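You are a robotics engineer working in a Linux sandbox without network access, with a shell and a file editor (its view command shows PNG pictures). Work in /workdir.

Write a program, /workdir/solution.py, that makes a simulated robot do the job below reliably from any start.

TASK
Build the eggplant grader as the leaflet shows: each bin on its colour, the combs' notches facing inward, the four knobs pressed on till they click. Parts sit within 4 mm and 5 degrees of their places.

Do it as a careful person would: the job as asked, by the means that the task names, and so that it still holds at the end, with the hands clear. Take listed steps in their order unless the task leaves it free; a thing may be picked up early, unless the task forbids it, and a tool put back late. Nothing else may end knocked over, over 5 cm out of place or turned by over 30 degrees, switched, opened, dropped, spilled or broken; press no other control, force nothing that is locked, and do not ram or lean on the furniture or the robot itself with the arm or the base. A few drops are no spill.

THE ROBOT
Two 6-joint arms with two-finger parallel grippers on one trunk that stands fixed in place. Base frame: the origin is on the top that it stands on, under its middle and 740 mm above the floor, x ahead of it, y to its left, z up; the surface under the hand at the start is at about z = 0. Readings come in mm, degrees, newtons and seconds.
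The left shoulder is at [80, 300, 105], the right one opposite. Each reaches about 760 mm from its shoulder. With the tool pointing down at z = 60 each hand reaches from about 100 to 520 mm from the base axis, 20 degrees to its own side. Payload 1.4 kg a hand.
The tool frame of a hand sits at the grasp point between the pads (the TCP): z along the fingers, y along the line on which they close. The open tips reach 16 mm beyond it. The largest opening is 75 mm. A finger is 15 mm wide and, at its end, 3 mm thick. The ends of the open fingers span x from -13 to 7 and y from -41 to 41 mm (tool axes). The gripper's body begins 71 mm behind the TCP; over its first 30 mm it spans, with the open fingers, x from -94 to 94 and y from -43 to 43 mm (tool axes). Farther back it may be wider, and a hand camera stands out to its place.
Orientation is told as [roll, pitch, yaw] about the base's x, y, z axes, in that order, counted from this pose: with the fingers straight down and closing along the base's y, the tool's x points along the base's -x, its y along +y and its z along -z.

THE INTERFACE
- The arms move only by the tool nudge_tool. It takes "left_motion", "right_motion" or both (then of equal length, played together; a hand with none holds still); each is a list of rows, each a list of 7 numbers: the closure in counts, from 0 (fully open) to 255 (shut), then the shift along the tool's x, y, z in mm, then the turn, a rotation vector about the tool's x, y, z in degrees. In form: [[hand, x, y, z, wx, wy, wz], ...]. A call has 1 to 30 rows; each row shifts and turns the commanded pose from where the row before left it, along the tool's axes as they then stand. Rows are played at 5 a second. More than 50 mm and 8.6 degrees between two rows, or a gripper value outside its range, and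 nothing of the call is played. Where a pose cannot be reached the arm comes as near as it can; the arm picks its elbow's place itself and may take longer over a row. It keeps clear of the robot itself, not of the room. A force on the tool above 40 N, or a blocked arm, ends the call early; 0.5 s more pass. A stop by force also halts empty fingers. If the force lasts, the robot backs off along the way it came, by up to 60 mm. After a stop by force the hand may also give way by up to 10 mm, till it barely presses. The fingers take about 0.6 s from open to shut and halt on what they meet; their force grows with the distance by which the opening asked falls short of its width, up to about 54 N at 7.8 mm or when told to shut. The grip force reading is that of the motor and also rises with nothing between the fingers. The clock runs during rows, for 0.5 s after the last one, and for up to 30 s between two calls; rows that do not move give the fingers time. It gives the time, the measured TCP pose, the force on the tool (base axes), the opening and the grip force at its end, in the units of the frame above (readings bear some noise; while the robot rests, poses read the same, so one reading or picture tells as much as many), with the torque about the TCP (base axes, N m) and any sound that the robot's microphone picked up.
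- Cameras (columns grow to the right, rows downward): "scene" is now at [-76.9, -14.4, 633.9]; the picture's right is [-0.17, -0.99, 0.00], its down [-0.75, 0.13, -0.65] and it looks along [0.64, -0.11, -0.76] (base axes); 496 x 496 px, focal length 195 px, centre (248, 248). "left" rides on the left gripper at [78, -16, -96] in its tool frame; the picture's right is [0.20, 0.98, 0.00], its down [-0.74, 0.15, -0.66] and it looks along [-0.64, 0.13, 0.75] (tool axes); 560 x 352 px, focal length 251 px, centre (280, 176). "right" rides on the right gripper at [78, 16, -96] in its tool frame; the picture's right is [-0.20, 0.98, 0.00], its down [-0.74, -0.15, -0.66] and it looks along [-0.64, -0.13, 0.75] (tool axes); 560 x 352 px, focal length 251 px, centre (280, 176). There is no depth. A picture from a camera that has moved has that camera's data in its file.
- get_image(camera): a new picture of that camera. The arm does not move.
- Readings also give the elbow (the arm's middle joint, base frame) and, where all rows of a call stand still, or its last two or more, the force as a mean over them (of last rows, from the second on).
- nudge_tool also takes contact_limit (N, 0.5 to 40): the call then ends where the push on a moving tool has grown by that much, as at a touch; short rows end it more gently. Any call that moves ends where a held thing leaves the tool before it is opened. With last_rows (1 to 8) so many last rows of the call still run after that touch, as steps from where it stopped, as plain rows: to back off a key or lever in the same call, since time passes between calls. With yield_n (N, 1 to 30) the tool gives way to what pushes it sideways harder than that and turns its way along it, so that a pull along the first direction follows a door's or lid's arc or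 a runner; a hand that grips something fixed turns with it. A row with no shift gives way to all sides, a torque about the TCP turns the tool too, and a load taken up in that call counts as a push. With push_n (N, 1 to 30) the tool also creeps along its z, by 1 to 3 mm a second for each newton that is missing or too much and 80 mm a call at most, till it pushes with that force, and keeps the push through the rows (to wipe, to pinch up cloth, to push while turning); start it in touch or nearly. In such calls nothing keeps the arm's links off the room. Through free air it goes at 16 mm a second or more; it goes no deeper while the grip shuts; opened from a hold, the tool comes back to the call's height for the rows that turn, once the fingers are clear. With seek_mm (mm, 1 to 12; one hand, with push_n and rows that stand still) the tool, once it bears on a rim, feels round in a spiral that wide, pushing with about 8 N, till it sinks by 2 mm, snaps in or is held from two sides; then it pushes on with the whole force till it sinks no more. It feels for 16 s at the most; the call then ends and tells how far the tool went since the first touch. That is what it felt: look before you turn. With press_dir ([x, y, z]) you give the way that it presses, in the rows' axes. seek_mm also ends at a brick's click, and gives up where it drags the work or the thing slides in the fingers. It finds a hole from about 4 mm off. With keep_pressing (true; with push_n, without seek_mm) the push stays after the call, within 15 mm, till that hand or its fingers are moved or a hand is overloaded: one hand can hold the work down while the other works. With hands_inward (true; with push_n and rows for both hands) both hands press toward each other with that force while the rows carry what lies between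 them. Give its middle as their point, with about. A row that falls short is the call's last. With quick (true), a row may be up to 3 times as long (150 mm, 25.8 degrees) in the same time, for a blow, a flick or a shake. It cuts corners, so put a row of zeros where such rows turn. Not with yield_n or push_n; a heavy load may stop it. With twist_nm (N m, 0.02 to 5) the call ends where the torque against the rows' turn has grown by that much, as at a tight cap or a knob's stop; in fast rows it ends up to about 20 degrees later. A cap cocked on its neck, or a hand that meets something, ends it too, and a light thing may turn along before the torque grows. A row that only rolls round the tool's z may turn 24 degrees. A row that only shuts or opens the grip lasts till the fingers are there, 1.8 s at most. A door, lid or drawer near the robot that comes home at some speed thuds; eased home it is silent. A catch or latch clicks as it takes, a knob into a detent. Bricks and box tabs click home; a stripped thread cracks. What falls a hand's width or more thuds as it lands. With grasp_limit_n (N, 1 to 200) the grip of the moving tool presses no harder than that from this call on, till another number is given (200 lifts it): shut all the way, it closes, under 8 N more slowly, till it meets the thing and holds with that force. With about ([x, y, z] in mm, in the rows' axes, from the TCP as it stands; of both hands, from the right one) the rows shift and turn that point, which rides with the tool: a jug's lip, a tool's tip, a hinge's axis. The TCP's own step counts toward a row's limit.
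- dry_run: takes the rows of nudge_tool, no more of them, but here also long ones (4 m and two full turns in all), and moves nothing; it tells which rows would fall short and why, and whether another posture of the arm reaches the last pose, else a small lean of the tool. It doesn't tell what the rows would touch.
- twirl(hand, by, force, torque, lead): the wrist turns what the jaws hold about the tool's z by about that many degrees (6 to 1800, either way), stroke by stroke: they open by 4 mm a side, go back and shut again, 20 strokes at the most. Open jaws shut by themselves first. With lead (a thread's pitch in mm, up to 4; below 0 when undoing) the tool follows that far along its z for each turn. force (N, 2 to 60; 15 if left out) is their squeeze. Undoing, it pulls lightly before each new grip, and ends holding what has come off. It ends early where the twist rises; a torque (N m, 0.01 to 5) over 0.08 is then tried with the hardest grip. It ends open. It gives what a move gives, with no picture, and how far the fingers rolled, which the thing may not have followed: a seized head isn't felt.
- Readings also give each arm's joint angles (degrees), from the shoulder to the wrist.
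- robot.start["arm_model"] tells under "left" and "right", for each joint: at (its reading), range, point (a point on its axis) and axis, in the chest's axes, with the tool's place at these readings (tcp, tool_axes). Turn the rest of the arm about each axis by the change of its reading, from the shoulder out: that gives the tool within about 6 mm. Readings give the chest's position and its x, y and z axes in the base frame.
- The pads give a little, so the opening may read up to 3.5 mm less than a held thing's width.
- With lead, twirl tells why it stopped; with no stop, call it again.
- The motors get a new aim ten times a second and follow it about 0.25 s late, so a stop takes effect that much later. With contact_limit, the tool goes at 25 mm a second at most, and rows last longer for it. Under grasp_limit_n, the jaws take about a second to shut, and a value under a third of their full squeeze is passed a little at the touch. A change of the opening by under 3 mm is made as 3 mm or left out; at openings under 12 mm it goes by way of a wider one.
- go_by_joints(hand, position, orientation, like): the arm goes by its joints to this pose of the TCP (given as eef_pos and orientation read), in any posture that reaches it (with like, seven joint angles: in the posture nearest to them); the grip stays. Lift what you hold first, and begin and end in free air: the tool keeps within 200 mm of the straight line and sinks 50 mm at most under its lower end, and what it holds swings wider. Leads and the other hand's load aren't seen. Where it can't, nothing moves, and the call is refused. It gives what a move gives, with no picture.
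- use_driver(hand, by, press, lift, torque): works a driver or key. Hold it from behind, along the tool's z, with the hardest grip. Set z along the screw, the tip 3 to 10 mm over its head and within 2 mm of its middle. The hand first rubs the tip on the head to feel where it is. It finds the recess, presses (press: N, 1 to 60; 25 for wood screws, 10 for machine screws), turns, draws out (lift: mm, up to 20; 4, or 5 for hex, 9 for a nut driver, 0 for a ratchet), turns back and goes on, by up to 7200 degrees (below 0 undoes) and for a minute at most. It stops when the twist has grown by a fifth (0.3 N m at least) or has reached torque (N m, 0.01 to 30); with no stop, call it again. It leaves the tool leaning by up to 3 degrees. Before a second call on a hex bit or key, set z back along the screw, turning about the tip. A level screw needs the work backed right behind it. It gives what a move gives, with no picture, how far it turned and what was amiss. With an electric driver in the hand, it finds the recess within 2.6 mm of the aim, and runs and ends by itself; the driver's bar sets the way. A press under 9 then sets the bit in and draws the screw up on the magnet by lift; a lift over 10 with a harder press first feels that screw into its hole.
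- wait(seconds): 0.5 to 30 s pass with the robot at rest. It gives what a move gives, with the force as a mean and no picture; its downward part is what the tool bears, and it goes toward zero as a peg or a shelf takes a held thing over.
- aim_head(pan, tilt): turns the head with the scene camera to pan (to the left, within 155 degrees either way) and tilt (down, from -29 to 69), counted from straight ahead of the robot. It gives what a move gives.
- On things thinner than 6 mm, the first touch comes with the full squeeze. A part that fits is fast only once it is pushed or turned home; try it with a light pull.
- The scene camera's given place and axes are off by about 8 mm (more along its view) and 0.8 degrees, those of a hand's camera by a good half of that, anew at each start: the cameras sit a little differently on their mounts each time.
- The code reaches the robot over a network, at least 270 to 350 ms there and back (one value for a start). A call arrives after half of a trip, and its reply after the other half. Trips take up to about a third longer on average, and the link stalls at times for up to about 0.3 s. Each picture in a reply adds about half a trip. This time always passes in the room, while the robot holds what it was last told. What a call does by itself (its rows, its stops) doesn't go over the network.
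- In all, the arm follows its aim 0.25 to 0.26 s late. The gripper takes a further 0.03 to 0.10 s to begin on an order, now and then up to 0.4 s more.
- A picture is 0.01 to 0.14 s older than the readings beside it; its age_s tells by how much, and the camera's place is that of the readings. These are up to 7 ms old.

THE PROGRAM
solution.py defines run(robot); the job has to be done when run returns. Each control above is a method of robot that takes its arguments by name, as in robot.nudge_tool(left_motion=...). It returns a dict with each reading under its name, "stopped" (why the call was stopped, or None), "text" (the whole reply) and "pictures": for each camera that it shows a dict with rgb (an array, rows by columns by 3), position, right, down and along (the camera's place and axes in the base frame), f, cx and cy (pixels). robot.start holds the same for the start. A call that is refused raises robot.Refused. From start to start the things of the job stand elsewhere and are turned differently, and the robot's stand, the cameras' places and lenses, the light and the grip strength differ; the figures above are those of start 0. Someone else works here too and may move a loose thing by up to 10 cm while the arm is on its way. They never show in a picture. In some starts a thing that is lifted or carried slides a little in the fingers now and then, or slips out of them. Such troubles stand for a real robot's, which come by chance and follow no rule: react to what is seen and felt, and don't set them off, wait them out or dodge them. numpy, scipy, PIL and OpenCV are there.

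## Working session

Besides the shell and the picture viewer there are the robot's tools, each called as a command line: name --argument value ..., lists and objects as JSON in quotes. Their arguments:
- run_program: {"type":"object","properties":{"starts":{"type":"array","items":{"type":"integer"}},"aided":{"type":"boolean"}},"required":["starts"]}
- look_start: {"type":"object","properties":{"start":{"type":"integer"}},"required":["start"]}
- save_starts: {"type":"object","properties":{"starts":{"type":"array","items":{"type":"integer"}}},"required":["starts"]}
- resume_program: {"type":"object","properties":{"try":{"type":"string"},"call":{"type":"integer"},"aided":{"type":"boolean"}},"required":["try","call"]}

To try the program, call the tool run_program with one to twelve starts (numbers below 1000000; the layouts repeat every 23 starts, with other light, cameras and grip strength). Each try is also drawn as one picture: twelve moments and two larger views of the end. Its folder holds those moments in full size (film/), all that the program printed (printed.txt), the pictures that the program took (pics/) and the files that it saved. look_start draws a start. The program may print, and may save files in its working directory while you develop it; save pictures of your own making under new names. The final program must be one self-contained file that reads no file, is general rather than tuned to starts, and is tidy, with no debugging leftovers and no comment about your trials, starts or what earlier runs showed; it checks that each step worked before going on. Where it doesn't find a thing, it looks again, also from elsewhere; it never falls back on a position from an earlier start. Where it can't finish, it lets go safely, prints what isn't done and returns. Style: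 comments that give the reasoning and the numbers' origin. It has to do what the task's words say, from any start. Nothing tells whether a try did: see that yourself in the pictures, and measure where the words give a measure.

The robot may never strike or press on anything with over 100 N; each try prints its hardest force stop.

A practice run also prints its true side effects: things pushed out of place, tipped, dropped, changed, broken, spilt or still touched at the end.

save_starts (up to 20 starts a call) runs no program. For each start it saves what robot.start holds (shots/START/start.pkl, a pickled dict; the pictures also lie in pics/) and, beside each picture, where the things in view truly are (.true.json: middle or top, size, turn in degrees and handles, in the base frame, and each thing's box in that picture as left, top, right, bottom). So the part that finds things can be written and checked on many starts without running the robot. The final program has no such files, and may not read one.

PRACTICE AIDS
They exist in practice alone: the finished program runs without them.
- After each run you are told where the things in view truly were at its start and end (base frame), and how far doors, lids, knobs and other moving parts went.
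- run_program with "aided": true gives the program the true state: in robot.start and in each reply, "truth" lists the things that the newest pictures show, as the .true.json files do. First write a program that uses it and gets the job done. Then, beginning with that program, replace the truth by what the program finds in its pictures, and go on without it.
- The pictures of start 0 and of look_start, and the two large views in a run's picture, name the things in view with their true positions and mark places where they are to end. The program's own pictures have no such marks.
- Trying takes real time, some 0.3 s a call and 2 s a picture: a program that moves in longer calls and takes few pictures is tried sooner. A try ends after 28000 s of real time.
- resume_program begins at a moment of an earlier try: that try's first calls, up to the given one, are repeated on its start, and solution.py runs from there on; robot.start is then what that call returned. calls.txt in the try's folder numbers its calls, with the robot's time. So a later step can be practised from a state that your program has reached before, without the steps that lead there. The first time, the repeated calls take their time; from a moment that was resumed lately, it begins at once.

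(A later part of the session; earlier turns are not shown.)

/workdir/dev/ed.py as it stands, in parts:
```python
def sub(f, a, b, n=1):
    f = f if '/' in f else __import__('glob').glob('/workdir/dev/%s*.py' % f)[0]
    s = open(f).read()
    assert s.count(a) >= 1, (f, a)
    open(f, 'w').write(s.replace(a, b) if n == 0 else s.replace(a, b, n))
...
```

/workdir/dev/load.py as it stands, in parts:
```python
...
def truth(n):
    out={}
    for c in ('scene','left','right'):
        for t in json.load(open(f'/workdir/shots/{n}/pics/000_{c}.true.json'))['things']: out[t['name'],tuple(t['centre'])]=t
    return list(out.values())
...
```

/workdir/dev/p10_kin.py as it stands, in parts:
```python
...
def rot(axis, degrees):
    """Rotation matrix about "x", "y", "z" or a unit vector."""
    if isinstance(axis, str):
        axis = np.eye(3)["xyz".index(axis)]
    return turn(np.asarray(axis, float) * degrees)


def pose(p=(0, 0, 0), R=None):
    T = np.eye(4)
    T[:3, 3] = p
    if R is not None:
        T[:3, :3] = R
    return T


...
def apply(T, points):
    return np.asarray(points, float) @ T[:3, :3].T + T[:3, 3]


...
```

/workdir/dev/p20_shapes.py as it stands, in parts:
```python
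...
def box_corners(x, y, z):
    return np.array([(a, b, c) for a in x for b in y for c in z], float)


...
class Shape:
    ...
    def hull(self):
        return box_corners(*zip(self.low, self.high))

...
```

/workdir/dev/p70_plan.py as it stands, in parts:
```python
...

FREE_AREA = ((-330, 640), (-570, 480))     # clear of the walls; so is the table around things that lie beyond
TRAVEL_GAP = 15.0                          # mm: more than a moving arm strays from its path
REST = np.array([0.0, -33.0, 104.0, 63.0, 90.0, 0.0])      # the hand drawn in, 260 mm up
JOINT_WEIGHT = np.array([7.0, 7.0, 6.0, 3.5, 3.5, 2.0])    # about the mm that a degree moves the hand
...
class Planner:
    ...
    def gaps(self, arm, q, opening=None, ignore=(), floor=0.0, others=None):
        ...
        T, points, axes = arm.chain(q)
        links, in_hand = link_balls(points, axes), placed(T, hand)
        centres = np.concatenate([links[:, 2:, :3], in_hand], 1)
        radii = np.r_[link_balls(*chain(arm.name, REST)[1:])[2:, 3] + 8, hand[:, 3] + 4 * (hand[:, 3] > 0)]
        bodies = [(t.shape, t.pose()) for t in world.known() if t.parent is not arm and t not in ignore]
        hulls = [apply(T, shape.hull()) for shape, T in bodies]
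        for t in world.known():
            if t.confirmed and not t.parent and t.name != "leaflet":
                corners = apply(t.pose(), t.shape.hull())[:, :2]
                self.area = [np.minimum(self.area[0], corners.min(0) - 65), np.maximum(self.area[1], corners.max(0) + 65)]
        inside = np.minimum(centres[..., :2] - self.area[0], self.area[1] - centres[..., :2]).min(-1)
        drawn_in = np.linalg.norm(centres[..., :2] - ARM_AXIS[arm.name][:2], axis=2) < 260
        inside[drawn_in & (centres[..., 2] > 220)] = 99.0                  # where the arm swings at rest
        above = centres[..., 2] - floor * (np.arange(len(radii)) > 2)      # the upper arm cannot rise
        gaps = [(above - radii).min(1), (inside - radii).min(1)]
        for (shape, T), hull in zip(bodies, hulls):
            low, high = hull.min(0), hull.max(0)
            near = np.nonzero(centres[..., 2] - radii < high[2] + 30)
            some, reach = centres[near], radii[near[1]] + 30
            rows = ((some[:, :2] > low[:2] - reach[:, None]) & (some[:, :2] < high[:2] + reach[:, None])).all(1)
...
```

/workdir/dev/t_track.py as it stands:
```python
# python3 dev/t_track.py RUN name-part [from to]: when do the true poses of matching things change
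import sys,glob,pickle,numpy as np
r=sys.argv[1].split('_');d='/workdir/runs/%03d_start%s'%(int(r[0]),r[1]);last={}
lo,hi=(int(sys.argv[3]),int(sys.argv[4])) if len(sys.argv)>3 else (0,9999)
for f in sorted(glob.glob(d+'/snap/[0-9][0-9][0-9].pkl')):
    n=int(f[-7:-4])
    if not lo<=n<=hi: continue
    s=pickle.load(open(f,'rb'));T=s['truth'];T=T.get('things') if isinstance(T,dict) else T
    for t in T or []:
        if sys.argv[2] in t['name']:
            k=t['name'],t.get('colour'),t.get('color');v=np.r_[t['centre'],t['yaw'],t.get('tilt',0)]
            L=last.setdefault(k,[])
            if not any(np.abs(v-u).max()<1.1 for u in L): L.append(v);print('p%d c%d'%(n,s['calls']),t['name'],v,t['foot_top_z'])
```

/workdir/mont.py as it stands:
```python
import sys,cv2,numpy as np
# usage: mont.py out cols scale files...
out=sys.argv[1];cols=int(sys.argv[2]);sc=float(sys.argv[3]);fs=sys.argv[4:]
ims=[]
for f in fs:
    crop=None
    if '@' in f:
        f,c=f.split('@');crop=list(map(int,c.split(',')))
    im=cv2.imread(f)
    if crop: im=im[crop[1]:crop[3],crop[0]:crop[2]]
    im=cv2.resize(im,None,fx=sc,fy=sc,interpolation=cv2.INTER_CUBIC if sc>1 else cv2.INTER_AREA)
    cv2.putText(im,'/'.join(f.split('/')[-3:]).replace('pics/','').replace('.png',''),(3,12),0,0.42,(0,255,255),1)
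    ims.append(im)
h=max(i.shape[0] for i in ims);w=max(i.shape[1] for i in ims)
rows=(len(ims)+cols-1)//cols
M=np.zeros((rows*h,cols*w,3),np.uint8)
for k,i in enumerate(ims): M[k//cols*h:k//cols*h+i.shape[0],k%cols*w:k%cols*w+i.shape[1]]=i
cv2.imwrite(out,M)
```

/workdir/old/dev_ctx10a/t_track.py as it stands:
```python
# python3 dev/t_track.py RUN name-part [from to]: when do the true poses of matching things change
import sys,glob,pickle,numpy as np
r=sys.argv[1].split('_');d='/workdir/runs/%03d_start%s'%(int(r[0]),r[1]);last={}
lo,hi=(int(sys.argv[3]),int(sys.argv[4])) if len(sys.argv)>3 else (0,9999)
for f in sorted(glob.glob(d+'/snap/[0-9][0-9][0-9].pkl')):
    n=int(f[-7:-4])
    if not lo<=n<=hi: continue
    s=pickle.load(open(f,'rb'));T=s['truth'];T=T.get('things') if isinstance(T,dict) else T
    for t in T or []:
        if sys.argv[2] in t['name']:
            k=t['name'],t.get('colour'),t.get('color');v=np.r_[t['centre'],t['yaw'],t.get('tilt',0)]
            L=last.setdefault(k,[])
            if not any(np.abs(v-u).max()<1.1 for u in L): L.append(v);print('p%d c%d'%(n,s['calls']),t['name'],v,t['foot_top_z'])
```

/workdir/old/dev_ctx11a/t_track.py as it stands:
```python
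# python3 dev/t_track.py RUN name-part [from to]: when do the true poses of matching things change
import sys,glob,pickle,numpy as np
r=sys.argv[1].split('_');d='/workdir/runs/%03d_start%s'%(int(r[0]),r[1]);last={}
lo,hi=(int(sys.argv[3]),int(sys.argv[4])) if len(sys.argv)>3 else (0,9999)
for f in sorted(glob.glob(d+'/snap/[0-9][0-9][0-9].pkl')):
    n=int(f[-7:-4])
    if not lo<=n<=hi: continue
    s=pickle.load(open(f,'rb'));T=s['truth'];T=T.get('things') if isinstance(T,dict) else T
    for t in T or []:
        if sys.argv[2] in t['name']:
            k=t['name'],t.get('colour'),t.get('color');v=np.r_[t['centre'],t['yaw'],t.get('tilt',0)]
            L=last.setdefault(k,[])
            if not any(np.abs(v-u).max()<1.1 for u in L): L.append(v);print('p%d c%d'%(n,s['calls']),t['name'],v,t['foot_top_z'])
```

```bash
cd /workdir; python3 mont.py v/a.png 3 0.9 runs/030_start77/film/03_168s.png runs/030_start77/film/04_264s.png runs/030_start77/film/05_417s.png; ls runs/030_start77/pics | head -50 | tr '\n' ' '
```

```text
000_left.json 000_left.png 000_right.json 000_right.png 000_scene.json 000_scene.png 010_scene.json 010_scene.png 015_scene.json 015_scene.png 019_scene.json 019_scene.png 023_left.json 023_left.png 025_left.json 025_left.png 028_left.json 028_left.png 031_left.json 031_left.png 035_left.json 035_left.png 039_left.json 039_left.png 042_right.json 042_right.png 044_right.json 044_right.png 047_right.json 047_right.png 050_right.json 050_right.png 054_right.json 054_right.png 058_right.json 058_right.png 061_scene.json 061_scene.png 063_right.json 063_right.png 069_left.json 069_left.png 076_right.json 076_right.png 080_right.json 080_right.png 084_right.json 084_right.png 086_right.json 086_right.png 
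```

View /workdir/v/a.png

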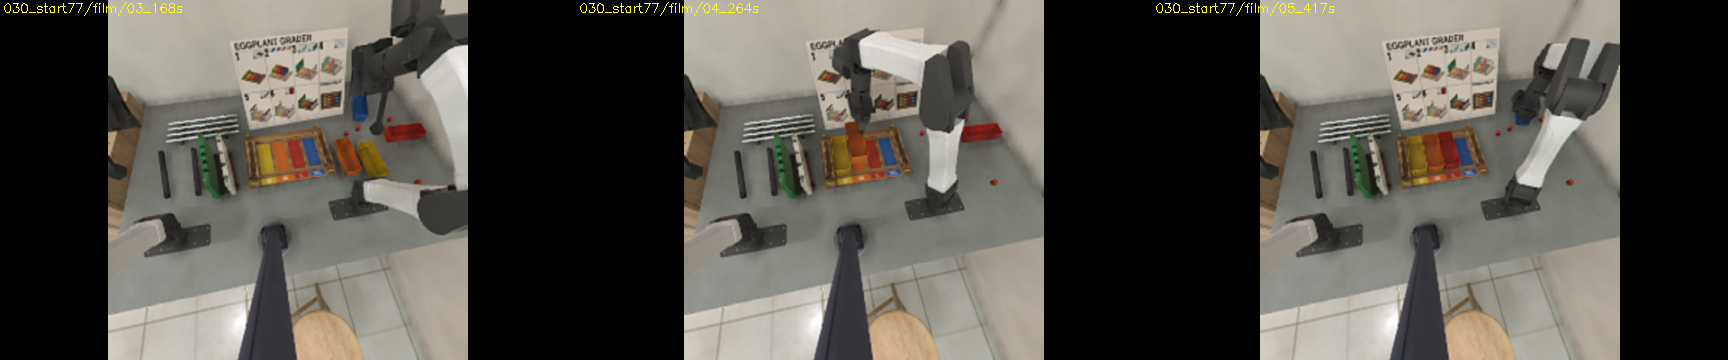

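```bash
cd /workdir; cat > dev/t_ext.py <<'E'
exec(open('/workdir/dev/load.py').read())
for n in range(23):
    lo=[];hi=[]
    for t in truth(n):
        c=np.array(t['centre']);s=np.array(t['size']);a=t.get('yaw',t.get('turn',0))
        P=box_corners((-s[0]/2,s[0]/2),(-s[1]/2,s[1]/2),[0])@rot('z',a).T+c
        if 'leaflet' in t['name']: leaf=P[:,0].max();continue
        lo.append((round(P[:,1].min()),t['name']));hi.append((round(P[:,0].max()),t['name']))
    print(n,sorted(lo)[:2],sorted(hi)[-1:],round(leaf))
print(truth(8)[3])
E
OMP_NUM_THREADS=1 python3 dev/t_ext.py; python3 dev/t_track.py 30_77 "red" 0 120 | head
```

```text
Traceback (most recent call last):
  File "/workdir/dev/t_ext.py", line 9, in <module>
    print(n,sorted(lo)[:2],sorted(hi)[-1:],round(leaf))
                                                 ^^^^
NameError: name 'leaf' is not defined
```

```bash
cd /workdir; python3 - <<'E'
import json
d=json.load(open('shots/8/pics/000_scene.true.json'))
for t in d['things']: print({k:v for k,v in t.items() if k!='box'})
E
cat dev/t_track.py; grep -m3 -i "red" runs/030_start77/printed.txt
```

```text
{'name': 'grader base', 'centre': [305.0, -102.0, 16.0], 'size': [326.0, 228.0, 32.0], 'yaw': -90.0, 'tilt': 0, 'foot_top_z': [0.0, 32.0]}
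{'name': 'size bin', 'centre': [218.0, -404.0, 20.0], 'size': [56.0, 151.0, 40.0], 'yaw': -87.0, 'tilt': 0, 'foot_top_z': [0.0, 40.0]}
{'name': 'size bin', 'centre': [249.0, -318.0, 20.0], 'size': [56.0, 151.0, 40.0], 'yaw': -90.0, 'tilt': 0, 'foot_top_z': [0.0, 40.0]}
{'name': 'size bin', 'centre': [317.0, -588.0, 20.0], 'size': [56.0, 151.0, 40.0], 'yaw': -3.0, 'tilt': 0, 'foot_top_z': [0.0, 40.0]}
{'name': 'size bin', 'centre': [498.0, -463.0, 20.0], 'size': [56.0, 151.0, 40.0], 'yaw': -107.0, 'tilt': 0, 'foot_top_z': [0.0, 40.0]}
{'name': 'tall comb', 'centre': [276.0, 182.0, 72.0], 'size': [16.0, 208.0, 128.0], 'yaw': -83.0, 'tilt': 0, 'foot_top_z': [8.0, 137.0]}
{'name': 'keeper bar', 'centre': [304.0, 251.0, 7.0], 'size': [16.0, 208.0, 14.0], 'yaw': -84.0, 'tilt': 0, 'foot_top_z': [0.0, 14.0]}
{'name': 'short comb', 'centre': [283.0, 128.0, 60.0], 'size': [16.0, 208.0, 104.0], 'yaw': -83.0, 'tilt': 0, 'foot_top_z': [8.0, 112.0]}
{'name': 'keeper bar', 'centre': [314.0, 366.0, 7.0], 'size': [16.0, 208.0, 14.0], 'yaw': -78.0, 'tilt': 0, 'foot_top_z': [0.0, 14.0]}
{'name': 'grading rod', 'centre': [453.0, 220.0, 18.0], 'size': [10.0, 10.0, 286.0], 'yaw': 180.0, 'tilt': 90, 'foot_top_z': [12.0, 24.0]}
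{'name': 'grading rod', 'centre': [484.0, 220.0, 18.0], 'size': [10.0, 10.0, 286.0], 'yaw': 180.0, 'tilt': 90, 'foot_top_z': [12.0, 24.0]}
{'name': 'grading rod', 'centre': [515.0, 220.0, 18.0], 'size': [10.0, 10.0, 286.0], 'yaw': 180.0, 'tilt': 90, 'foot_top_z': [12.0, 24.0]}
{'name': 'grading rod', 'centre': [546.0, 220.0, 18.0], 'size': [10.0, 10.0, 286.0], 'yaw': 180.0, 'tilt': 90, 'foot_top_z': [12.0, 24.0]}
{'name': 'push knob', 'centre': [369.0, -361.0, 9.0], 'size': [19.0, 19.0, 18.0], 'yaw': 122.0, 'tilt': 0, 'foot_top_z': [0.0, 19.0]}
{'name': 'push knob', 'centre': [384.0, -419.0, 9.0], 'size': [19.0, 19.0, 18.0], 'yaw': 86.0, 'tilt': 0, 'foot_top_z': [0.0, 19.0]}
{'name': 'push knob', 'centre': [409.0, -575.0, 9.0], 'size': [19.0, 19.0, 18.0], 'yaw': 22.0, 'tilt': 0, 'foot_top_z': [0.0, 19.0]}
# python3 dev/t_track.py RUN name-part [from to]: when do the true poses of matching things change
import sys,glob,pickle,numpy as np
r=sys.argv[1].split('_');d='/workdir/runs/%03d_start%s'%(int(r[0]),r[1]);last={}
lo,hi=(int(sys.argv[3]),int(sys.argv[4])) if len(sys.argv)>3 else (0,9999)
for f in sorted(glob.glob(d+'/snap/[0-9][0-9][0-9].pkl')):
    n=int(f[-7:-4])
    if not lo<=n<=hi: continue
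    s=pickle.load(open(f,'rb'));T=s['truth'];T=T.get('things') if isinstance(T,dict) else T
    for t in T or []:
        if sys.argv[2] in t['name']:
            k=t['name'],t.get('colour'),t.get('color');v=np.r_[t['centre'],t['yaw'],t.get('tilt',0)]
            L=last.setdefault(k,[])
            if not any(np.abs(v-u).max()<1.1 for u in L): L.append(v);print('p%d c%d'%(n,s['calls']),t['name'],v,t['foot_top_z'])
```

```bash
cd /workdir; sed -i 's/^    lo=\[\];hi=\[\]/    lo=[];hi=[];leaf=0/; s/^print(truth.*//' dev/t_ext.py; sed -i "s/        if 'leaflet'/        if 'rod' in t['name']: P=np.array([c+[5,-143,0],c+[5,143,0]])\n        if 'leaflet'/" dev/t_ext.py; OMP_NUM_THREADS=1 python3 dev/t_ext.py; cat dev/t_plan.py; cat dev/t_sim.py | head -70
```

```text
0 [(-605, 'size bin'), (-587, 'size bin')] [(620, 'grading rod')] 0
1 [(-667, 'size bin'), (-473, 'size bin')] [(648, 'grading rod')] 0
2 [(-624, 'size bin'), (-565, 'size bin')] [(664, 'size bin')] 0
3 [(-576, 'size bin'), (-484, 'size bin')] [(701, 'size bin')] 0
4 [(-595, 'size bin'), (-552, 'push knob')] [(643, 'size bin')] 0
5 [(-637, 'size bin'), (-583, 'size bin')] [(616, 'grading rod')] 0
6 [(-650, 'size bin'), (-548, 'push knob')] [(600, 'size bin')] 0
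7 [(-524, 'size bin'), (-470, 'size bin')] [(593, 'grading rod')] 0
8 [(-665, 'size bin'), (-587, 'push knob')] [(578, 'size bin')] 0
9 [(-528, 'size bin'), (-494, 'size bin')] [(663, 'grading rod')] 0
10 [(-638, 'size bin'), (-567, 'size bin')] [(624, 'grading rod')] 0
11 [(-651, 'size bin'), (-523, 'size bin')] [(652, 'size bin')] 0
12 [(-644, 'size bin'), (-523, 'push knob')] [(685, 'size bin')] 0
13 [(-658, 'size bin'), (-543, 'push knob')] [(621, 'grading rod')] 0
14 [(-616, 'size bin'), (-491, 'size bin')] [(603, 'grading rod')] 0
15 [(-603, 'size bin'), (-592, 'size bin')] [(639, 'push knob')] 0
16 [(-637, 'size bin'), (-592, 'size bin')] [(599, 'grading rod')] 0
17 [(-645, 'size bin'), (-577, 'push knob')] [(632, 'grading rod')] 0
18 [(-635, 'size bin'), (-604, 'size bin')] [(622, 'grading rod')] 0
19 [(-653, 'size bin'), (-487, 'size bin')] [(631, 'size bin')] 0
20 [(-619, 'size bin'), (-533, 'push knob')] [(641, 'size bin')] 0
21 [(-626, 'size bin'), (-542, 'size bin')] [(632, 'grading rod')] 0
22 [(-646, 'size bin'), (-568, 'size bin')] [(616, 'size bin')] 0
# t_plan.py layouts...: plan the whole job on true layouts, teleporting
exec(open('/workdir/dev/load.py').read())
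exec(compile(open('/workdir/dev/sim.py').read(),'sim.py','exec'))
def tele(arm,corners): arm.read=np.array(corners[-1]);return True
Arm.run_through=tele
def plan(n,seed=0):
    j=true_layout(n);w=j.world;w.random=j.planner.random=np.random.default_rng(seed);out=[];t0=time.time()
    for t in w.things: t.confirmed=True
    for a in w.arms: a.read=REST.copy()
    def fill(seats):
        k=seats[0].parts[0];m=j.planner.move(k,seats[0]);out.append('early %s->%s %s'%(k.pose()[:2,3].round(),seats[0].T[:2,3].round(),m and '%.1f%s'%(m.cost,'' if m.seat is seats[0] else 'via')));k.put(None,seats[0].T,np.zeros(6))
    j.fill=fill
    for k in j.knobs: j.bring_forward(k)
    for make in (j.bin_seats,j.comb_seats,j.rod_seats,j.keeper_seats,j.knob_seats):
        seats=make()
        for _ in range(14):
            if all(s.part for s in seats): break
            part,seat=j.next_step(seats);m=j.planner.move(part,seat)
            if not m: out.append('NOWAY %s%s'%(short(part),part.pose()[:2,3].round()));part.failures.append(None);continue
            arm=m.arm;T0=part.pose()
            try:
                j.scout.rest(w.other(arm));arm.width=part.grips.wide
                j.scout.travel(arm,arm.solve(backed(T0@m.grasp)))
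                arm.read=arm.solve(T0@m.grasp);part.attach(arm,inv(m.alike));arm.held=part;arm.width=part.grips.width
                arm.read=arm.solve(j.planner.way_out(arm,arm.pose(),30))
                above=j.fitter._tool_for(part,m.seat,m.seat.stages()[0].hover[:1]*[0,0,1])
                j.scout.travel(arm,arm.solve(j.planner.way_out(arm,above,16)))
            except Mishap as e:
                out.append('NOROUTE%s %s%s'%('(held)' if arm.held else '',short(part),T0[:2,3].round()));part.failures.append(m);arm.held=None;part.put(None,T0,np.zeros(6));arm.read=REST.copy();continue
            arm.held=None;part.put(m.seat.parent,m.seat.relative(),np.zeros(6));arm.width=part.grips.loose
            arm.read=arm.solve(j.planner.way_out(arm,backed(part.pose()@m.alike@m.grasp,30),0))
            if m.seat is seat: seat.part=part
            if m.seat is not seat or m.cost>5: out.append('%s %s%.1f'%(short(part),'via' if m.seat is not seat else '',m.cost))
        else: out.append('FAILED');break
    print(n,'%.0fs'%(time.time()-t0),'; '.join(out),flush=True)
if __name__=='__main__':
    for n in sys.argv[1:]: plan(int(n))
# python3 dev/t_sim.py x_name start : run that experiment on the offline stand-in, in /tmp/sim/START
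import glob,pickle,json,sys,os,shutil
for f in sorted(glob.glob('/workdir/dev/p[0-9]*.py')): exec(compile(open(f).read(),f,'exec'))
import time
class Fake:
    def __init__(s,n): s.start=pickle.load(open(f'/workdir/shots/{n}/start.pkl','rb'))
exec('def truth'+open('/workdir/dev/load.py').read().split('def truth')[1])
exec(compile(open('/workdir/dev/sim.py').read(),'sim.py','exec'))
n=int(sys.argv[2]);d=f'/tmp/sim/{n}';shutil.rmtree(d,ignore_errors=True);os.makedirs(d);os.chdir(d)
sim=Sim(n)
for f in ('debug',sys.argv[1]): exec(compile(open(f'/workdir/dev/{f}.py').read(),f,'exec'))
_b=begin
def begin(*a):
    j=_b(*a)
    for t in j.world.things:
        if hasattr(t,'grips'): t.grips.weight=0.0
    return j
run(sim)
for t in sim.w.things[2:]:
    T=inv(sim.j.base.pose())@t.pose()
    if hasattr(t,'grips') and np.abs(T[:2,3]).max()<160: print(t.name,T[:3,3],'%.1f'%yaw_of(T),end='; ')
```

```bash
cd /workdir; cp -r dev old/dev_ctx12a 2>/dev/null; rm -f old/dev_ctx12a/*.pkl; cat dev/ed.py; python3 - <<'E'
exec(open('dev/ed.py').read())
sub('p70','''FREE_AREA = ((-330, 640), (-570, 480))     # clear of the walls; so is the table around things that lie beyond
''','''FREE_AREA = ((-330, 640), (-570, 480))     # clear of the walls; so is the table around things that lie beyond
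WALL_GAP = 30.0                            # mm from the table's edge to a wall
''')
sub('p70','''                corners = apply(t.pose(), t.shape.hull())[:, :2]
                self.area = [np.minimum(self.area[0], corners.min(0) - 65), np.maximum(self.area[1], corners.max(0) + 65)]
''','''                corners = apply(t.pose(), t.shape.hull())[:, :2]
                more = 0 if t.fallen else WALL_GAP                         # what has fallen may lean on a wall
                self.area = [np.minimum(self.area[0], corners.min(0) - more), np.maximum(self.area[1], corners.max(0) + more)]
''')
E
grep -n "fallen" dev/p*.py | head -20
```

```text
def sub(f, a, b, n=1):
    f = f if '/' in f else __import__('glob').glob('/workdir/dev/%s*.py' % f)[0]
    s = open(f).read()
    assert s.count(a) >= 1, (f, a)
    open(f, 'w').write(s.replace(a, b) if n == 0 else s.replace(a, b, n))
def cut(f, start, end, new):
    f = __import__('glob').glob('/workdir/dev/%s*.py' % f)[0]
    s = open(f).read(); a = s.index(start); b = s.index(end, a) if end else len(s)
    open(f, 'w').write(s[:a] + new + s[b:])
dev/p40_belief.py:158:        self.fallen = False                          # whether it lies where it may be in the way
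dev/p62_fallen.py:4:# Finding a part that has fallen: it may lie any way up, and on other things
dev/p70_plan.py:46:                more = 0 if t.fallen else WALL_GAP                         # what has fallen may lean on a wall
dev/p80_survey.py:173:                part.confirmed = part.fallen = True
dev/p85_fitter.py:115:        arm.held, arm.held_width, grasp, part.fallen = part, arm.width, move.alike @ move.grasp, False
dev/p90_job.py:111:        """The first empty seat and its part; but of parts that are all alike, a fallen one or else the easiest."""
dev/p90_job.py:117:        delay = np.array([12 * len(part.failures) - 40 * (part.fallen and None not in part.failures) for part in parts])
```

```bash
cd /workdir; cat dev/p60_world.py
```

```text
# ---------------------------------------------------------------------------
# The world: looking at things and finding them
# ---------------------------------------------------------------------------

TABLE_AREA = ((0, 760), (-720, 580))       # where things are searched for
FARTHEST = 650.0                           # from an arm's axis: beyond that no hand gets down to the table
FOUND_SCORE = 0.42                         # of a search; a plain view scores 0.7 and more
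GOOD_SHARE = 0.55                          # of a thing's edges; a plain view shows 0.7 and more
CLOSE_VIEW = 0.6                           # pixels a mm
ASTRAY = spread(3, 3, 3, 2)                # how far off its seat a part lies that has caught on the rim


class World:
    def __init__(self, robot):
        self.robot = robot
        self.belief = Belief()
        self.head = Head(self.belief, robot.start)
        self.arms = [Arm(robot, self.belief, hand, self.note) for hand in HANDS]
        self.things = []
        self.at_work = []                  # the things that the step under way depends on
        self.decoys = []                   # (name, place) of what looked like a thing but was not
        self.clicks = 0                    # how many have been heard
        self.stand = stand_shape()
        self.random = np.random.default_rng(0)

    def add(self, kind, *args, **options):
        self.things.append(kind(self.belief, *args, **options))
        return self.things[-1]

    def note(self, reply):
        self.clicks += bool(re.search("heard.*(snap|click)", reply["text"]))
        for arm in self.arms:
            arm.note(reply)

    def other(self, arm):
        return self.arms[arm is self.arms[0]]

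    def known(self):
        return [thing for thing in self.things if thing.found()]

    def family(self, thing):
        return [thing] + [t for child in self.things if child.parent is thing for t in self.family(child)]

    def save(self):
        return self.belief.x.copy(), self.belief.P.copy(), [(t.parent, t.anchor, t.viewpoints) for t in self.things]

    def restore(self, saved):
        self.belief.x, self.belief.P = saved[0].copy(), saved[1].copy()
        for thing, state in zip(self.things, saved[2]):
            thing.parent, thing.anchor, thing.viewpoints = state

    # --- what a camera should see

    def _owners(self):
        return self.known() + self.arms

    def _shapes(self):
        return [t.shape for t in self.known()] + [gripper_shape(arm.opening()) for arm in self.arms] + [self.stand]

    def _poses(self):
        return np.array([owner.pose() for owner in self._owners()] + [np.eye(4)])

    def bodies(self, eye):
        """All that is known, as (shape, pose in the camera)."""
        return list(zip(self._shapes(), inv(eye.camera()) @ self._poses()))

    def blinds(self, eye):
        """The balls of the arms (up to the hands' bodies) that hide things from a camera, in its axes."""
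        balls = np.concatenate([arm.balls()[:LINK_BALLS + 7 * (arm is not eye)] for arm in self.arms])
        balls[:, :3] = apply(inv(eye.camera()), balls[:, :3])
        return balls[np.linalg.norm(balls[:, :3], axis=1) > balls[:, 3] + 10]

    def numbers(self, things):
        owners = self._owners()
        return [owners.index(t) for t in things]

    def outline(self, eye, things):
        return Outline(eye.picture, self.bodies(eye), self.numbers(things), self.blinds(eye))

    def magnification(self, eye, T):
        """Pixels a mm for a thing at T."""
        return eye.picture.f / np.linalg.norm(eye.camera()[:3, 3] - T[:3, 3])

    def _viewpoint(self, eye, thing):
        return (inv(thing.pose()) @ eye.camera())[:3, 3]

    def _novelty(self, eye, thing):
        """Pictures from the same side err alike, so each further one is worth less."""
        here = self._viewpoint(eye, thing)
        return 1 / (1 + sum(np.linalg.norm(here - there) < 25 for there in thing.viewpoints[-12:])) ** 0.8

    # --- measuring

    def snap(self, eye):
        eye.note_picture(Picture(self.robot.get_image(camera=eye.name)["pictures"][eye.name]))

    def measure(self, eye, things, blur=12.0, guess=None):
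        """Fit things to the eye's picture and believe it.  Gives support(things), as of a Fit.

        guess(place, size) may tell where the fit begins; place(w) is the first thing's pose in the camera.
        """
        belief, wanted, poses = self.belief, self.numbers(things), self._poses()
        moving = list(things) + [eye] * (eye in self.arms)

        def place(x):
            poses[self.numbers(moving)] = [owner.pose(x) for owner in moving]
            return inv(eye.camera(x)) @ poses

        before = place(belief.x)
        D = belief.directions(lambda x: np.concatenate([difference(*pair) for pair in
                                                        zip(place(x)[wanted], before[wanted])]), uses(eye, *things))
        w = guess(lambda v: place(belief.x + D @ v)[wanted[0]], D.shape[1]) if guess else np.zeros(D.shape[1])
        worth = np.zeros(len(poses))
        worth[wanted] = [1.0 if thing is eye else self._novelty(eye, thing) for thing in things]
        fit = Fit(eye.picture, self._shapes(), worth, self.blinds(eye), lambda v: place(belief.x + D @ v), w, blur)
        belief.take(D, fit.w, fit.cov)
        return lambda some=things: fit.support(self.numbers(some))

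    def best_of(self, attempts, least, enough=0.85):
        """Make attempts, each from the present belief, and keep the one that gives the most.

        Gives that much.  If it is no more than least, the belief stays as it was.
        """
        saved = best = self.save()
        most = 0.0
        for attempt in attempts:
            value = attempt()
            if value > max(most, least):
                best = self.save()
            most = max(most, value)
            self.restore(saved)
            if most > enough:
                break
        self.restore(best)
        return most

    def sight_fingers(self, arm):
        """Learn from the fingers in a picture how the hand's camera sits on its mount."""
        def attempt():
            return self.measure(arm, [arm], 8.0, lambda _, size: 0.9 * self.random.normal(size=size))()[1]

        self.snap(arm)
        return self.best_of([attempt] * 8, GOOD_SHARE) > GOOD_SHARE

    def align(self, eye, thing):
        """Measure a thing that may lie far from where the picture should show it.  Gives its share."""
        def attempt():
            count, share = self.measure(eye, family, 6.0, lambda place, size: best_guess(
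                eye.picture, self._marks(thing), place, size, self.random))()
            return share * (count >= 10)

        family = self.family(thing)
        return self.best_of([attempt] * 3, GOOD_SHARE, 0.7)

    def look(self, eye):
        self.snap(eye)
        self.study(eye)

    def study(self, eye):
        """Learn from the eye's picture about all things in it, and notice those that have moved."""
        known = self.known()
        if not known:
            return
        counts = np.bincount(self.outline(eye, known).body, minlength=len(known))
        for thing in known:
            thing.seen = False
        things = [t for t, count in zip(known, counts) if count >= 10]
        if not things:
            return
        saved = self.save()
        support = self.measure(eye, things)
        if support()[1] < GOOD_SHARE:              # perhaps it is the camera that is elsewhere
            first = self.save()
            self.restore(saved)
            eye.shake(4)
            shaken, second = self.save(), self.measure(eye, things)
            if second()[1] > support()[1] + 0.1:
                support, saved = second, shaken
            else:
                self.restore(first)
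        shares = {t: support([t]) for t in things}
        doubtful = [t for t in things if shares[t][1] < GOOD_SHARE]
        if doubtful:
            self.restore(saved)
            if len(doubtful) < len(things):
                self.measure(eye, [t for t in things if t not in doubtful])
        for thing in things:
            count, share = shares[thing]
            close = self.magnification(eye, thing.pose()) > CLOSE_VIEW
            if thing in doubtful and thing in self.at_work and count >= 10 and close:
                share = self._look_closer(eye, thing)
            thing.seen = share > 0.45 and count >= 10
            thing.missed = share < 0.3 and count >= 20 and close or thing.missed and not thing.seen
            if thing.seen:
                thing.viewpoints.append(self._viewpoint(eye, thing))

    def _look_closer(self, eye, thing):
        """Try whether a thing has slipped or been moved.  Gives the share of its edges found."""
        def loosened(what, unsure):
            what.loosen(unsure)
            return self.measure(eye, self.family(what))()[1] - 0.12

        def searched():
            return self.find(eye, root, reach=150) - 0.15

        root = thing.root()
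        attempts = [lambda: self.measure(eye, [thing])()[1]]
        if thing.parent:
            attempts.append(lambda: loosened(thing, 5 * SLIP if thing.parent in self.arms else spread(4, 3, 2, 2)))
        if not root.parent:
            attempts.append(lambda: loosened(root, spread(5, 0, 0, 3)))
        if not isinstance(root, Part):             # a part may lie on something, which one picture does not tell
            attempts.append(searched)
        return self.best_of(attempts, 0.4, GOOD_SHARE)

    # --- searching

    def _marks(self, thing):
        """The marks of a thing and of what lies on it, in its axes."""
        marks = [(paint, heights, *np.array(pair, float)) for paint, heights, *pair in thing.shape.marks]
        return marks + [(paint, heights, *apply(child.relative(), pair)) for child in self.things
                        if child.parent is thing for paint, heights, *pair in self._marks(child)]

    def _hidden(self, eye, family):
        """Gives hidden(paint, height): the pixels where other things may hide or mimic such a mark."""
        picture, to_camera = eye.picture, inv(eye.camera())
        robot = np.zeros((picture.height, picture.width), np.uint8)
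        for ball in self.blinds(eye):
            if ball[2] > ball[3] / 2:
                cv2.fillConvexPoly(robot, picture.silhouette(ball[:3] + ball[3] * BALL_CORNERS), 1)
        owners = self.known() + [None] * 3
        solids = [(owner, paint, apply(T, corners))
                  for owner, shape, T in zip(owners, self._shapes(), self._poses()) if owner not in family
                  for corners, paint in zip(shape.corners, shape.paints)]

        def hidden(paint, height):
            mask = robot.copy()
            for owner, other, corners in solids:
                if owner is None or TONE[other] == TONE[PAINT[paint]] or corners[:, 2].max() > height + 15:
                    seen = apply(to_camera, corners)
                    if seen[:, 2].max() > 10:
                        cv2.fillConvexPoly(mask, picture.silhouette(seen), 1)
            return cv2.dilate(mask, np.ones((5, 5), np.uint8)) > 0

        return hidden

    def candidates(self, eye, thing, reach=None):
        """Search the eye's picture for a thing on the table, with what lies on it: [(score, pose)]."""
        height = -thing.shape.low[2]
        marks = [(paint, heights, on + height * UP, beside + height * UP) for paint, heights, on, beside in self._marks(thing)]
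        area = [(c - reach, c + reach) for c in thing.pose()[:2, 3]] if reach else TABLE_AREA
        peaks = search(eye.picture, eye.camera(), marks, self._hidden(eye, self.family(thing)), area,
                       thing.grain, thing.period)

        def doubt(x, y):
            return 0.2 * sum(name == thing.name and np.hypot(x - at[0], y - at[1]) < 40 for name, at in self.decoys)

        return [(score - doubt(x, y), flat(x, y, yaw, height)) for score, x, y, yaw in peaks
                if min(np.hypot(x - axis[0], y - axis[1]) for axis in ARM_AXIS.values()) < FARTHEST]

    def find(self, eye, thing, reach=None, least=0.5):
        """Search for a thing, and believe the best place.  Gives the share of its edges there, or 0.

        A place is rated by the mean of that share and the search's score, which has to exceed least.
        """
        def attempt(score, T):
            thing.put(None, T, spread(15, 0.1, 0.05, 6))
            blur = max(2.0, 1.5 * thing.grain * self.magnification(eye, T))
            count, share = self.measure(eye, self.family(thing), blur)()
            rating = (score + share) / 2 * (count >= 8 and share > 0.5)
            shares[rating] = share
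            return rating

        shares = {}
        peaks = [peak for peak in self.candidates(eye, thing, reach) if peak[0] > max(FOUND_SCORE, 2 * least - 0.9)]
        rating = self.best_of([partial(attempt, *peak) for peak in peaks], least, 0.8)
        if rating <= least:
            return 0.0
        thing.seen, thing.missed = True, False
        return shares[rating]

    def verify(self, eye, thing):
        """Whether the eye's picture shows a thing well and whole enough to be sure of it, at or near its place."""
        family = self.family(thing)
        ends = apply(inv(eye.camera()) @ thing.pose(), thing.shape.hull()[::2])
        if self.magnification(eye, thing.pose()) < CLOSE_VIEW or eye.picture.inside(eye.picture.project(ends)).mean() < 0.5:
            return False

        def as_believed():
            count, share = self.measure(eye, family)()
            return share * (count >= 10)

        attempts = [as_believed, lambda: self.find(eye, thing, reach=80) - 0.03]
        return self.best_of(attempts, thing.proof, max(thing.proof, 0.75)) > thing.proof

    def verdict(self, eye, part, seat):
        """What the eye's picture tells of a part that is believed in its seat: 1 for, -1 against, 0 too little.

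        It is against if the part's edges are not there, or fit clearly better outside the seat.
        """
        def loose(guess):
            part.loosen(ASTRAY)
            return self.measure(eye, [part], 5.0 if guess else 12.0, guess)()[1]

        def anywhere(_, size):
            return 0.8 * self.random.normal(size=size)

        if self.magnification(eye, part.pose()) < CLOSE_VIEW or len(self.outline(eye, [part]).body) < 45:
            return 0
        saved = self.save()
        seated = self.measure(eye, [part], 4.0)()[1]
        self.restore(saved)
        best = self.best_of([partial(loose, guess) for guess in (None, anywhere, anywhere)], seated + 0.12)
        fits = seat.holds(part.pose())
        self.restore(saved)
        return -1 if not fits or max(seated, best) < 0.35 else int(max(seated, best) > GOOD_SHARE)
```

```bash
cd /workdir; cat dev/p40_belief.py dev/p65_grips.py
```

```text
# ---------------------------------------------------------------------------
# What is believed: one Kalman filter over the arms' errors and the things' poses
# ---------------------------------------------------------------------------

class Belief:
    """Mean x and covariance P.  Functions of x come with the entries that they use."""

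    def __init__(self):
        self.x, self.P = np.zeros(0), np.zeros((0, 0))

    def add(self, spread):
        block = len(self.x) + np.arange(len(spread))
        self.x = np.r_[self.x, np.zeros(len(spread))]
        self.P = block_diag(self.P, np.diag(np.square(spread)))
        return block

    def loosen(self, block, spread):
        self.P[block, block] += np.square(spread)

    def fade(self, block, keep, spread):
        """Forget all but a share of what is known beyond the block's usual spread."""
        self.x[block] *= keep
        self.P[block] *= keep
        self.P[:, block] *= keep
        self.loosen(block, np.sqrt(1 - keep ** 2) * np.asarray(spread))

    def slopes(self, function, used):
        def of_used(values):
            x = self.x.copy()
            x[used] = values
            return function(x)

        A = np.zeros((len(function(self.x)), len(self.x)))
        A[:, used] = jacobian(of_used, self.x[used])
        return A

    def covariance(self, function, used):
        A = self.slopes(function, used)
        return A @ self.P @ A.T

    def directions(self, function, used):
        """Columns D such that x + D w, with w of unit spread, covers all that function can tell."""
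        A = self.slopes(function, used)
        values, vectors = np.linalg.eigh(A @ self.P @ A.T)
        return self.P @ A.T @ vectors[:, values > 1e-5] / np.sqrt(values[values > 1e-5])

    def take(self, D, w, cov):
        self.x = self.x + D @ w
        self.P = self.P - D @ (np.eye(len(w)) - cov) @ D.T

    def require(self, function, used):
        """Learn that function(x) is 0, give or take 1."""
        D = self.directions(function, used)
        w = np.zeros(D.shape[1])
        for _ in range(3):
            J = jacobian(lambda v: function(self.x + D @ v), w)
            H = J.T @ J + np.eye(len(w))
            w = w - np.linalg.solve(H, J.T @ function(self.x + D @ w) + w)
        self.take(D, w, np.linalg.inv(H))


def spread(across, up, tilt, yaw):
    """Spreads of a pose (mm, degrees) for a parent whose z is up."""
    return np.array([across, across, up, tilt, tilt, yaw], float)


def difference(A, B):
    """Shift and turn from pose B to pose A, along the axes that both are given in."""
    return np.r_[A[:3, 3] - B[:3, 3], rotvec(A[:3, :3] @ B[:3, :3].T)]


class Thing:
    """Something whose pose is believed relative to its parent: a thing, a hand, or the table (None)."""

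    def __init__(self, belief, name, shape, grain=4.0, period=180.0, proof=0.55):
        self.belief, self.name, self.shape = belief, name, shape
        self.grain, self.period = grain, period      # step of a search for it; its yaw's period
        self.proof = proof                           # the share of its edges that makes sure of it
        self.block = belief.add(np.zeros(6))
        self.parent = self.anchor = None
        self.last_pose = None                        # where it was when it was lost
        self.give = np.zeros(6)                      # how far it may move at a light touch
        self.seen = False                            # whether the newest picture showed it there
        self.missed = False                          # whether a picture showed that it is not there
        self.confirmed = False                       # whether a hand's camera has shown it there
        self.viewpoints = []                         # from where it was seen lately, in its axes

    def found(self):
        return self.anchor is not None and (not isinstance(self.parent, Thing) or self.parent.found())

    def forget(self):
        if self.found():
            self.last_pose = self.pose()
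        self.parent = self.anchor = None
        self.confirmed = self.missed = False

    def root(self):
        """What it lies on, or that lies on, down to the table."""
        return self.parent.root() if isinstance(self.parent, Thing) else self

    def relative(self, x=None):
        v = (self.belief.x if x is None else x)[self.block]
        return pose(self.anchor[:3, 3] + v[:3], turn(v[3:]) @ self.anchor[:3, :3])

    def pose(self, x=None):
        return self.parent.pose(x) @ self.relative(x) if self.parent else self.relative(x)

    def middle(self):
        return apply(self.pose(), self.shape.middle())

    def used(self):
        return np.r_[self.block, self.parent.used()] if self.parent else self.block

    def put(self, parent, T, unsure):
        self.parent, self.anchor, self.viewpoints = parent, T, []
        self.belief.fade(self.block, 0.0, unsure)

    def attach(self, parent, turned=np.eye(4)):
        """Change the parent (and the own axes, for ones that look alike), keeping what is known."""
        def relative(x):
            return (inv(parent.pose(x)) if parent else np.eye(4)) @ self.pose(x) @ turned

        belief, anchor = self.belief, relative(self.belief.x)
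        F = np.eye(len(belief.x))
        F[self.block] = belief.slopes(lambda x: difference(relative(x), anchor), uses(self, parent))
        belief.P = F @ belief.P @ F.T
        belief.x[self.block] = 0
        self.parent, self.anchor, self.viewpoints = parent, anchor, []

    def loosen(self, unsure):
        """It may have moved by that much along its parent's axes.  In a hand it turns about the pinch."""
        moves = np.diag(unsure).astype(float)
        if isinstance(self.parent, Arm):
            moves[3:, :3] = np.cross(np.radians(moves[3:, 3:]), self.relative()[:3, 3] - PINCH * UP)
        self.belief.P[np.ix_(self.block, self.block)] += moves.T @ moves

    def rests_at(self, place, play):
        """Learn that it has sunk into a place on its parent, where it has so many mm of play."""
        def off(x):
            T = self.relative(x)
            return np.r_[(T - place)[:3, 3] / [play, play, 0.15], (T - place)[2, :2] / np.radians(0.1)]

        if self.relative()[:2, 1] @ place[:2, 1] < 0:          # one end looks like the other
            place = place @ flat(0, 0, 180)
        self.belief.require(off, self.block)


class Part(Thing):
    """A thing that is to be built in."""

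    def __init__(self, belief, name, shape, grips, colour=None, topples=(), **search):
        """topples: the tilts about its y, from upright, at which it may come to rest after a fall."""
        super().__init__(belief, name, shape, **search)
        self.grips, self.colour, self.topples = grips, colour, topples
        self.faces = np.array([np.eye(3)] + [rot("z", yaw) @ rot("y", -tilt) for tilt in topples for yaw in (0, 180)])
        self.fallen = False                          # whether it lies where it may be in the way
        self.failures = []                           # the Moves that went wrong, or None where there was none

    def toppled(self):
        return bool(self.topples) and self.pose()[2, 2] < 0.7


def uses(*owners):
    return np.unique(np.concatenate([owner.used() for owner in owners if owner]))


class Head:
    """The scene camera."""

    name = "scene"

    def __init__(self, belief, start):
        self.belief = belief
        self.picture = Picture(start["pictures"]["scene"])
        self.mount = belief.add([6, 6, 9, 0.8, 0.8, 0.8])          # as the interface tells
        self.play = belief.add(np.zeros(6))
        self.trunk = belief.add([6, 6, 0, 0, 0, 2.5])              # the arms' frame is a little off the head's

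    def note_picture(self, picture):
        self.picture = picture

    def camera(self, x=None):
        x = self.belief.x if x is None else x
        return twist(x[self.trunk]) @ self.picture.camera @ twist(x[self.mount] + x[self.play])

    def used(self):
        return np.r_[self.mount, self.play, self.trunk]

    def shake(self, share=1.0):
        self.belief.fade(self.play, 0.0, share * np.array([1, 1, 1, 0.2, 0.2, 0.2]))


# ---------------------------------------------------------------------------
# How the parts may be held, and where they belong
# ---------------------------------------------------------------------------

BACK_OFF = 45.0              # a hand comes and goes this far along its fingers
LEANS = np.arange(-52.5, 53, 7.5)
HALF_TURN = flat(0, 0, 180)


def backed(T, distance=BACK_OFF):
    return T @ pose((0, 0, -distance))


def raised(T, height):
    return T + height * (pose(UP) - np.eye(4))


class Grips:
    """The tool poses, in a part's axes, at which it can be pinched, each with a cost."""

    def __init__(self, shape, pinches, width, wide, weight, alike=(np.eye(4), HALF_TURN)):
        """pinches: (point, direction of closing, that of the fingers, cost); wide: the opening to come with;
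        weight: in N, as the arm feels it; alike: the turns that leave the part looking the same."""
        self.width, self.wide, self.weight, self.alike = width, wide, weight, np.array(alike)
        self.loose = max(width + 8, 13.0)         # smaller openings are reached by way of a wider one
        poses, costs = [], []
        for point, across, along, cost in pinches:
            for y in (across, -across):
                for lean in LEANS:
                    z = rot(y, lean) @ along
                    poses.append(pose(point - PINCH * z, np.c_[np.cross(y, z), y, z]))
                    costs.append(cost + (lean / 45) ** 2)
        poses, room = np.array(poses), np.inf
        for hand in HANDS:
            balls = hand_balls(hand, wide)
            for back in (0, 15, 30):
                far = shape.distance(placed(backed(poses, back), balls), balls[:, 3] + 12)
                room = np.minimum(room, (far - 1.15 * balls[:, 3]).min(1))
        self.poses = poses[room > 2.5]
        self.costs = (costs + ramp(room, 6, 2.5))[room > 2.5]
        corners = shape.hull()
        edges = [dotted([a, b], 10) for a in corners for b in corners if (b > a).sum() == 1 and (b >= a).all()]
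        self.outline = np.unique(np.concatenate(edges), axis=0)


def from_above(point, R, cost):
    """A pinch whose fingers close along R's x and point against its z."""
    return np.array(point, float), R[:, 0], -R[:, 2], cost


def bin_grips(shape):
    """By a wall, which slopes by 2 degrees: the gap between two bins is too narrow for a finger."""
    pinches = []
    for k in (-1, 1):
        pinches += [from_above((k * 26.35, y, 30), rot("y", 2 * k), abs(y) / 40) for y in (-30, -15, 0, 15, 30)]
        pinches += [from_above((x, k * 73.8, 30), rot("x", -2.4 * k) @ rot("z", 90), 2.0) for x in (-10, 0, 10)]
    return Grips(shape, pinches, 3.0, 24.0, 0.5)


def comb_grips(shape, colour):
    """Below the pockets; the farther from the middle, the more its weight twists it in the fingers."""
    pinches = [from_above((0, y, COMB_TOP[colour] - 21), np.eye(3), (y / 28) ** 2) for y in range(-50, 51, 10)]
    return Grips(shape, pinches, 16.0, 34.0, COMB_TOP[colour] / 44, [np.eye(4)])


def rod_grips(shape):
    """Near the middle; with the very tips only if it lies on the table or close to another."""
    pinches = [from_above(rot("y", roll) @ (0, y, z), rot("y", roll), (y / 25) ** 2 + (roll / 45) ** 2 + z)
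               for y in range(-60, 61, 15) for z, step in ((0, 10), (3.5, 40), (5, 20)) for roll in range(-40, 41, step)]
    return Grips(shape, pinches, 2 * ROD_RADIUS, 22.0, 0.6,
                 [pose(R=rot("z", end) @ rot("y", roll)) for end in (0, 180) for roll in range(-80, 81, 10)])


def keeper_grips(shape):
    pinches = [from_above((0, y, z), np.eye(3), (y / 40) ** 2 + (z - 8.5) / 4)
               for y in range(-60, 61, 15) for z in (8.5, 10, 11.5)]
    pinches += [from_above((5, y, KEEPER_HEIGHT / 2), rot("y", 90), 3 + (y / 40) ** 2) for y in range(-60, 61, 30)]      # toppled
    return Grips(shape, pinches, 16.0, 34.0, 0.4)


def knob_grips(shape):
    """Upright; on its side, across it or by its ends; on its head."""
    pinches = [from_above(z * UP, rot("z", yaw), (z - 9) / 4) for yaw in range(0, 180, 15) for z in (9, 10.5, 12)]
    pinches += [from_above((x, 0, 9), rot("y", 90) @ rot("z", yaw), 3 + x / 2) for x in (0, 1.5, 3) for yaw in (0, 90)]
    pinches += [from_above(z * UP, rot("z", yaw) @ rot("y", 180), 3) for yaw in range(0, 180, 15) for z in (6, 8)]
    return Grips(shape, pinches, 2 * KNOB_RADIUS, 36.0, 0.0, [flat(0, 0, yaw) for yaw in range(0, 360, 15)])


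# The part's ends (across, along, up; from their places) before and after one of them goes in,
# and how far off (across, along) that end may be for it.
Stage = namedtuple("Stage", "hover sunk window")


class Seat:
    """Where a part belongs: a pose in its parent's axes."""

    TOLERANCE, TILT = 3.3, 3.5   # the task's 4 mm and 5 degrees, less what the pictures may be off

    def __init__(self, parts, parent, T, depth, ends, window=(1.0, 1.0), slide=0.0, lift=None, clicks=False):
        """parts: those that may go here; depth: how far a part sinks after it can first touch;
        ends: [(point of the part, what takes it)]; slide: how far short of its stop the first end may go in;
        lift: height at which it is in the open; clicks: whether it has to be pressed home."""
        self.parts, self.part = parts, None
        self.falls = False           # whether a part is let go before it rests
        self.parent, self.T, self.depth, self.ends, self.clicks = parent, T, depth, ends, clicks
        self.window, self.slide, self.lift = np.array(window), slide, lift or depth + 20
        self.roomy = min(window) > 2 and not slide

    def tilted(self, tilt, drop):
        """A copy of this Seat on the table, at which the part is let go tilted about its y and so many mm up."""
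        seat, T = copy(self), self.T @ pose(R=rot("y", -tilt))
        seat.T, seat.falls = raised(T, drop - apply(T, self.parts[0].shape.hull())[:, 2].min()), tilt + drop > 0
        return seat

    def points(self):
        return np.array([point for point, _ in self.ends], float)

    def takers(self):
        return list(dict.fromkeys(taker for _, taker in self.ends if taker))

    def relative(self):
        return self.T

    def pose(self):
        return self.parent.pose() @ self.relative() if self.parent else self.relative()

    def _axes(self):
        """Level axes: across, along (from the first end to the last) and up."""
        along = unit(self.pose()[:3, 1] * [1, 1, 0]) * (-1 if self.ends[0][0][1] > 0 else 1)
        return np.c_[np.cross(along, UP), along, UP]

    def miss(self, T):
        """How far from their places the ends are with the part at T."""
        return (apply(T, self.points()) - apply(self.pose(), self.points())) @ self._axes()

    def missed_by(self, miss):
        """The part's pose at which its ends are that far from their places."""
        T = self.pose()
        ends = apply(T, self.points())
        to = ends + miss @ self._axes().T
        R = turn(np.degrees(np.cross(unit(ends[-1] - ends[0]), unit(to[-1] - to[0])))) @ T[:3, :3]
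        return pose(to[0] - R @ self.points()[0], R)

    def stages(self):
        """A long part goes in one end first, so that only one thing at a time has to be hit.

        Where it can, that end enters short of its stop and then slides up against it, which frees
        the other end lengthwise; the sides then guide it down like the blades of scissors.
        """
        def at(slide, heights, lowest):
            return np.array([(0, slide, max(self.depth + height, lowest)) for height in heights[:len(self.ends)]])

        if self.roomy:
            return [Stage(at(0, (2, 2), 0.5), at(0, (-5, -5), 0.5), self.window)]
        first = Stage(at(self.slide, (2, 11), 0.5), at(self.slide, (-6, 3), -0.5), self.window)
        if self.slide:
            beyond = -0.8 * self.slide             # the soft wrist makes a newton or less of this
            return [first, Stage(at(beyond, (-6.5, 3), 0.5), at(beyond, (-11, -9), -0.5), self.window)]
        return [first, Stage(at(0, (-7, 2), 0.5), at(0, (-12, -6), -0.5), self.window)][:len(self.ends)]

    def holds(self, T):
        """Whether a part at T is in it: on a rim it would be higher by the whole depth, or tilted."""
        miss = min((self.miss(T @ turned) for turned in (np.eye(4), HALF_TURN)), key=np.linalg.norm)
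        aside = miss[:, :2].mean(0, keepdims=True) if self.roomy else miss[:, :2]      # a bin may be yawed in its cell
        return (np.hypot(*aside.T).max() < self.TOLERANCE and np.abs(miss[:, 2]).max() < max(0.6 * self.depth, 3.0)
                and T[:3, 2] @ self.pose()[:3, 2] > np.cos(np.radians(self.TILT)))

    def ends_in(self, T):
        """How many of the ends, from the first on, have gone in with the part at T."""
        return int(np.cumprod(self.miss(T)[:, 2] < max(self.depth - 2.4, 3.0)).sum())


class RodSeat(Seat):
    """Between a pocket of the tall comb and the one across from it, wherever the combs stand."""

    TOLERANCE, TILT = 6.5, 180   # half a pocket: once in, a rod has less play than pictures of it have scatter

    def __init__(self, rods, base, combs, number):
        # A rod is round, so it finds its pocket from some millimetres off.
        ends = [((0, -ROD_HALF, 0), combs[0]), ((0, ROD_HALF, 0), combs[1])]
        super().__init__(rods, base, None, POCKET_DEPTH, ends, (3.0, 4.0), 4.5)
        self.pockets = [(comb, (POCKET_BACK, k * POCKETS[comb.colour][number], COMB_TOP[comb.colour] - POCKET_DEPTH + ROD_RADIUS))
                        for comb, k in zip(combs, (1, -1))]

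    def relative(self):
        a, b = (apply(comb.relative(), pocket) for comb, pocket in self.pockets)
        along = unit(b - a)
        across = unit(np.cross(along, UP))
        return pose((a + b) / 2, np.c_[across, along, np.cross(across, along)])


class Hunt:
    """Where an opening may truly be, given the spots at which a part has failed to go in."""

    SPOTS = np.mgrid[-3:3.1:0.25, -3:3.1:0.25].reshape(2, -1).T

    def __init__(self, window):
        self.window, self.misses = window, 0
        self.odds = (1 + (self.SPOTS ** 2).sum(1)) ** -2.5      # pictures place it within a millimetre, mostly

    def _hits(self, landings):
        return np.exp(-0.7 * cdist(landings / self.window, self.SPOTS / self.window) ** 3)

    def aim(self):
        return self.SPOTS[(self._hits(self.SPOTS) @ self.odds).argmax()]

    def failed(self, landing):
        self.odds = self.odds * (1 - 0.9 * self._hits(landing[None])[0])
        self.misses += 1
```

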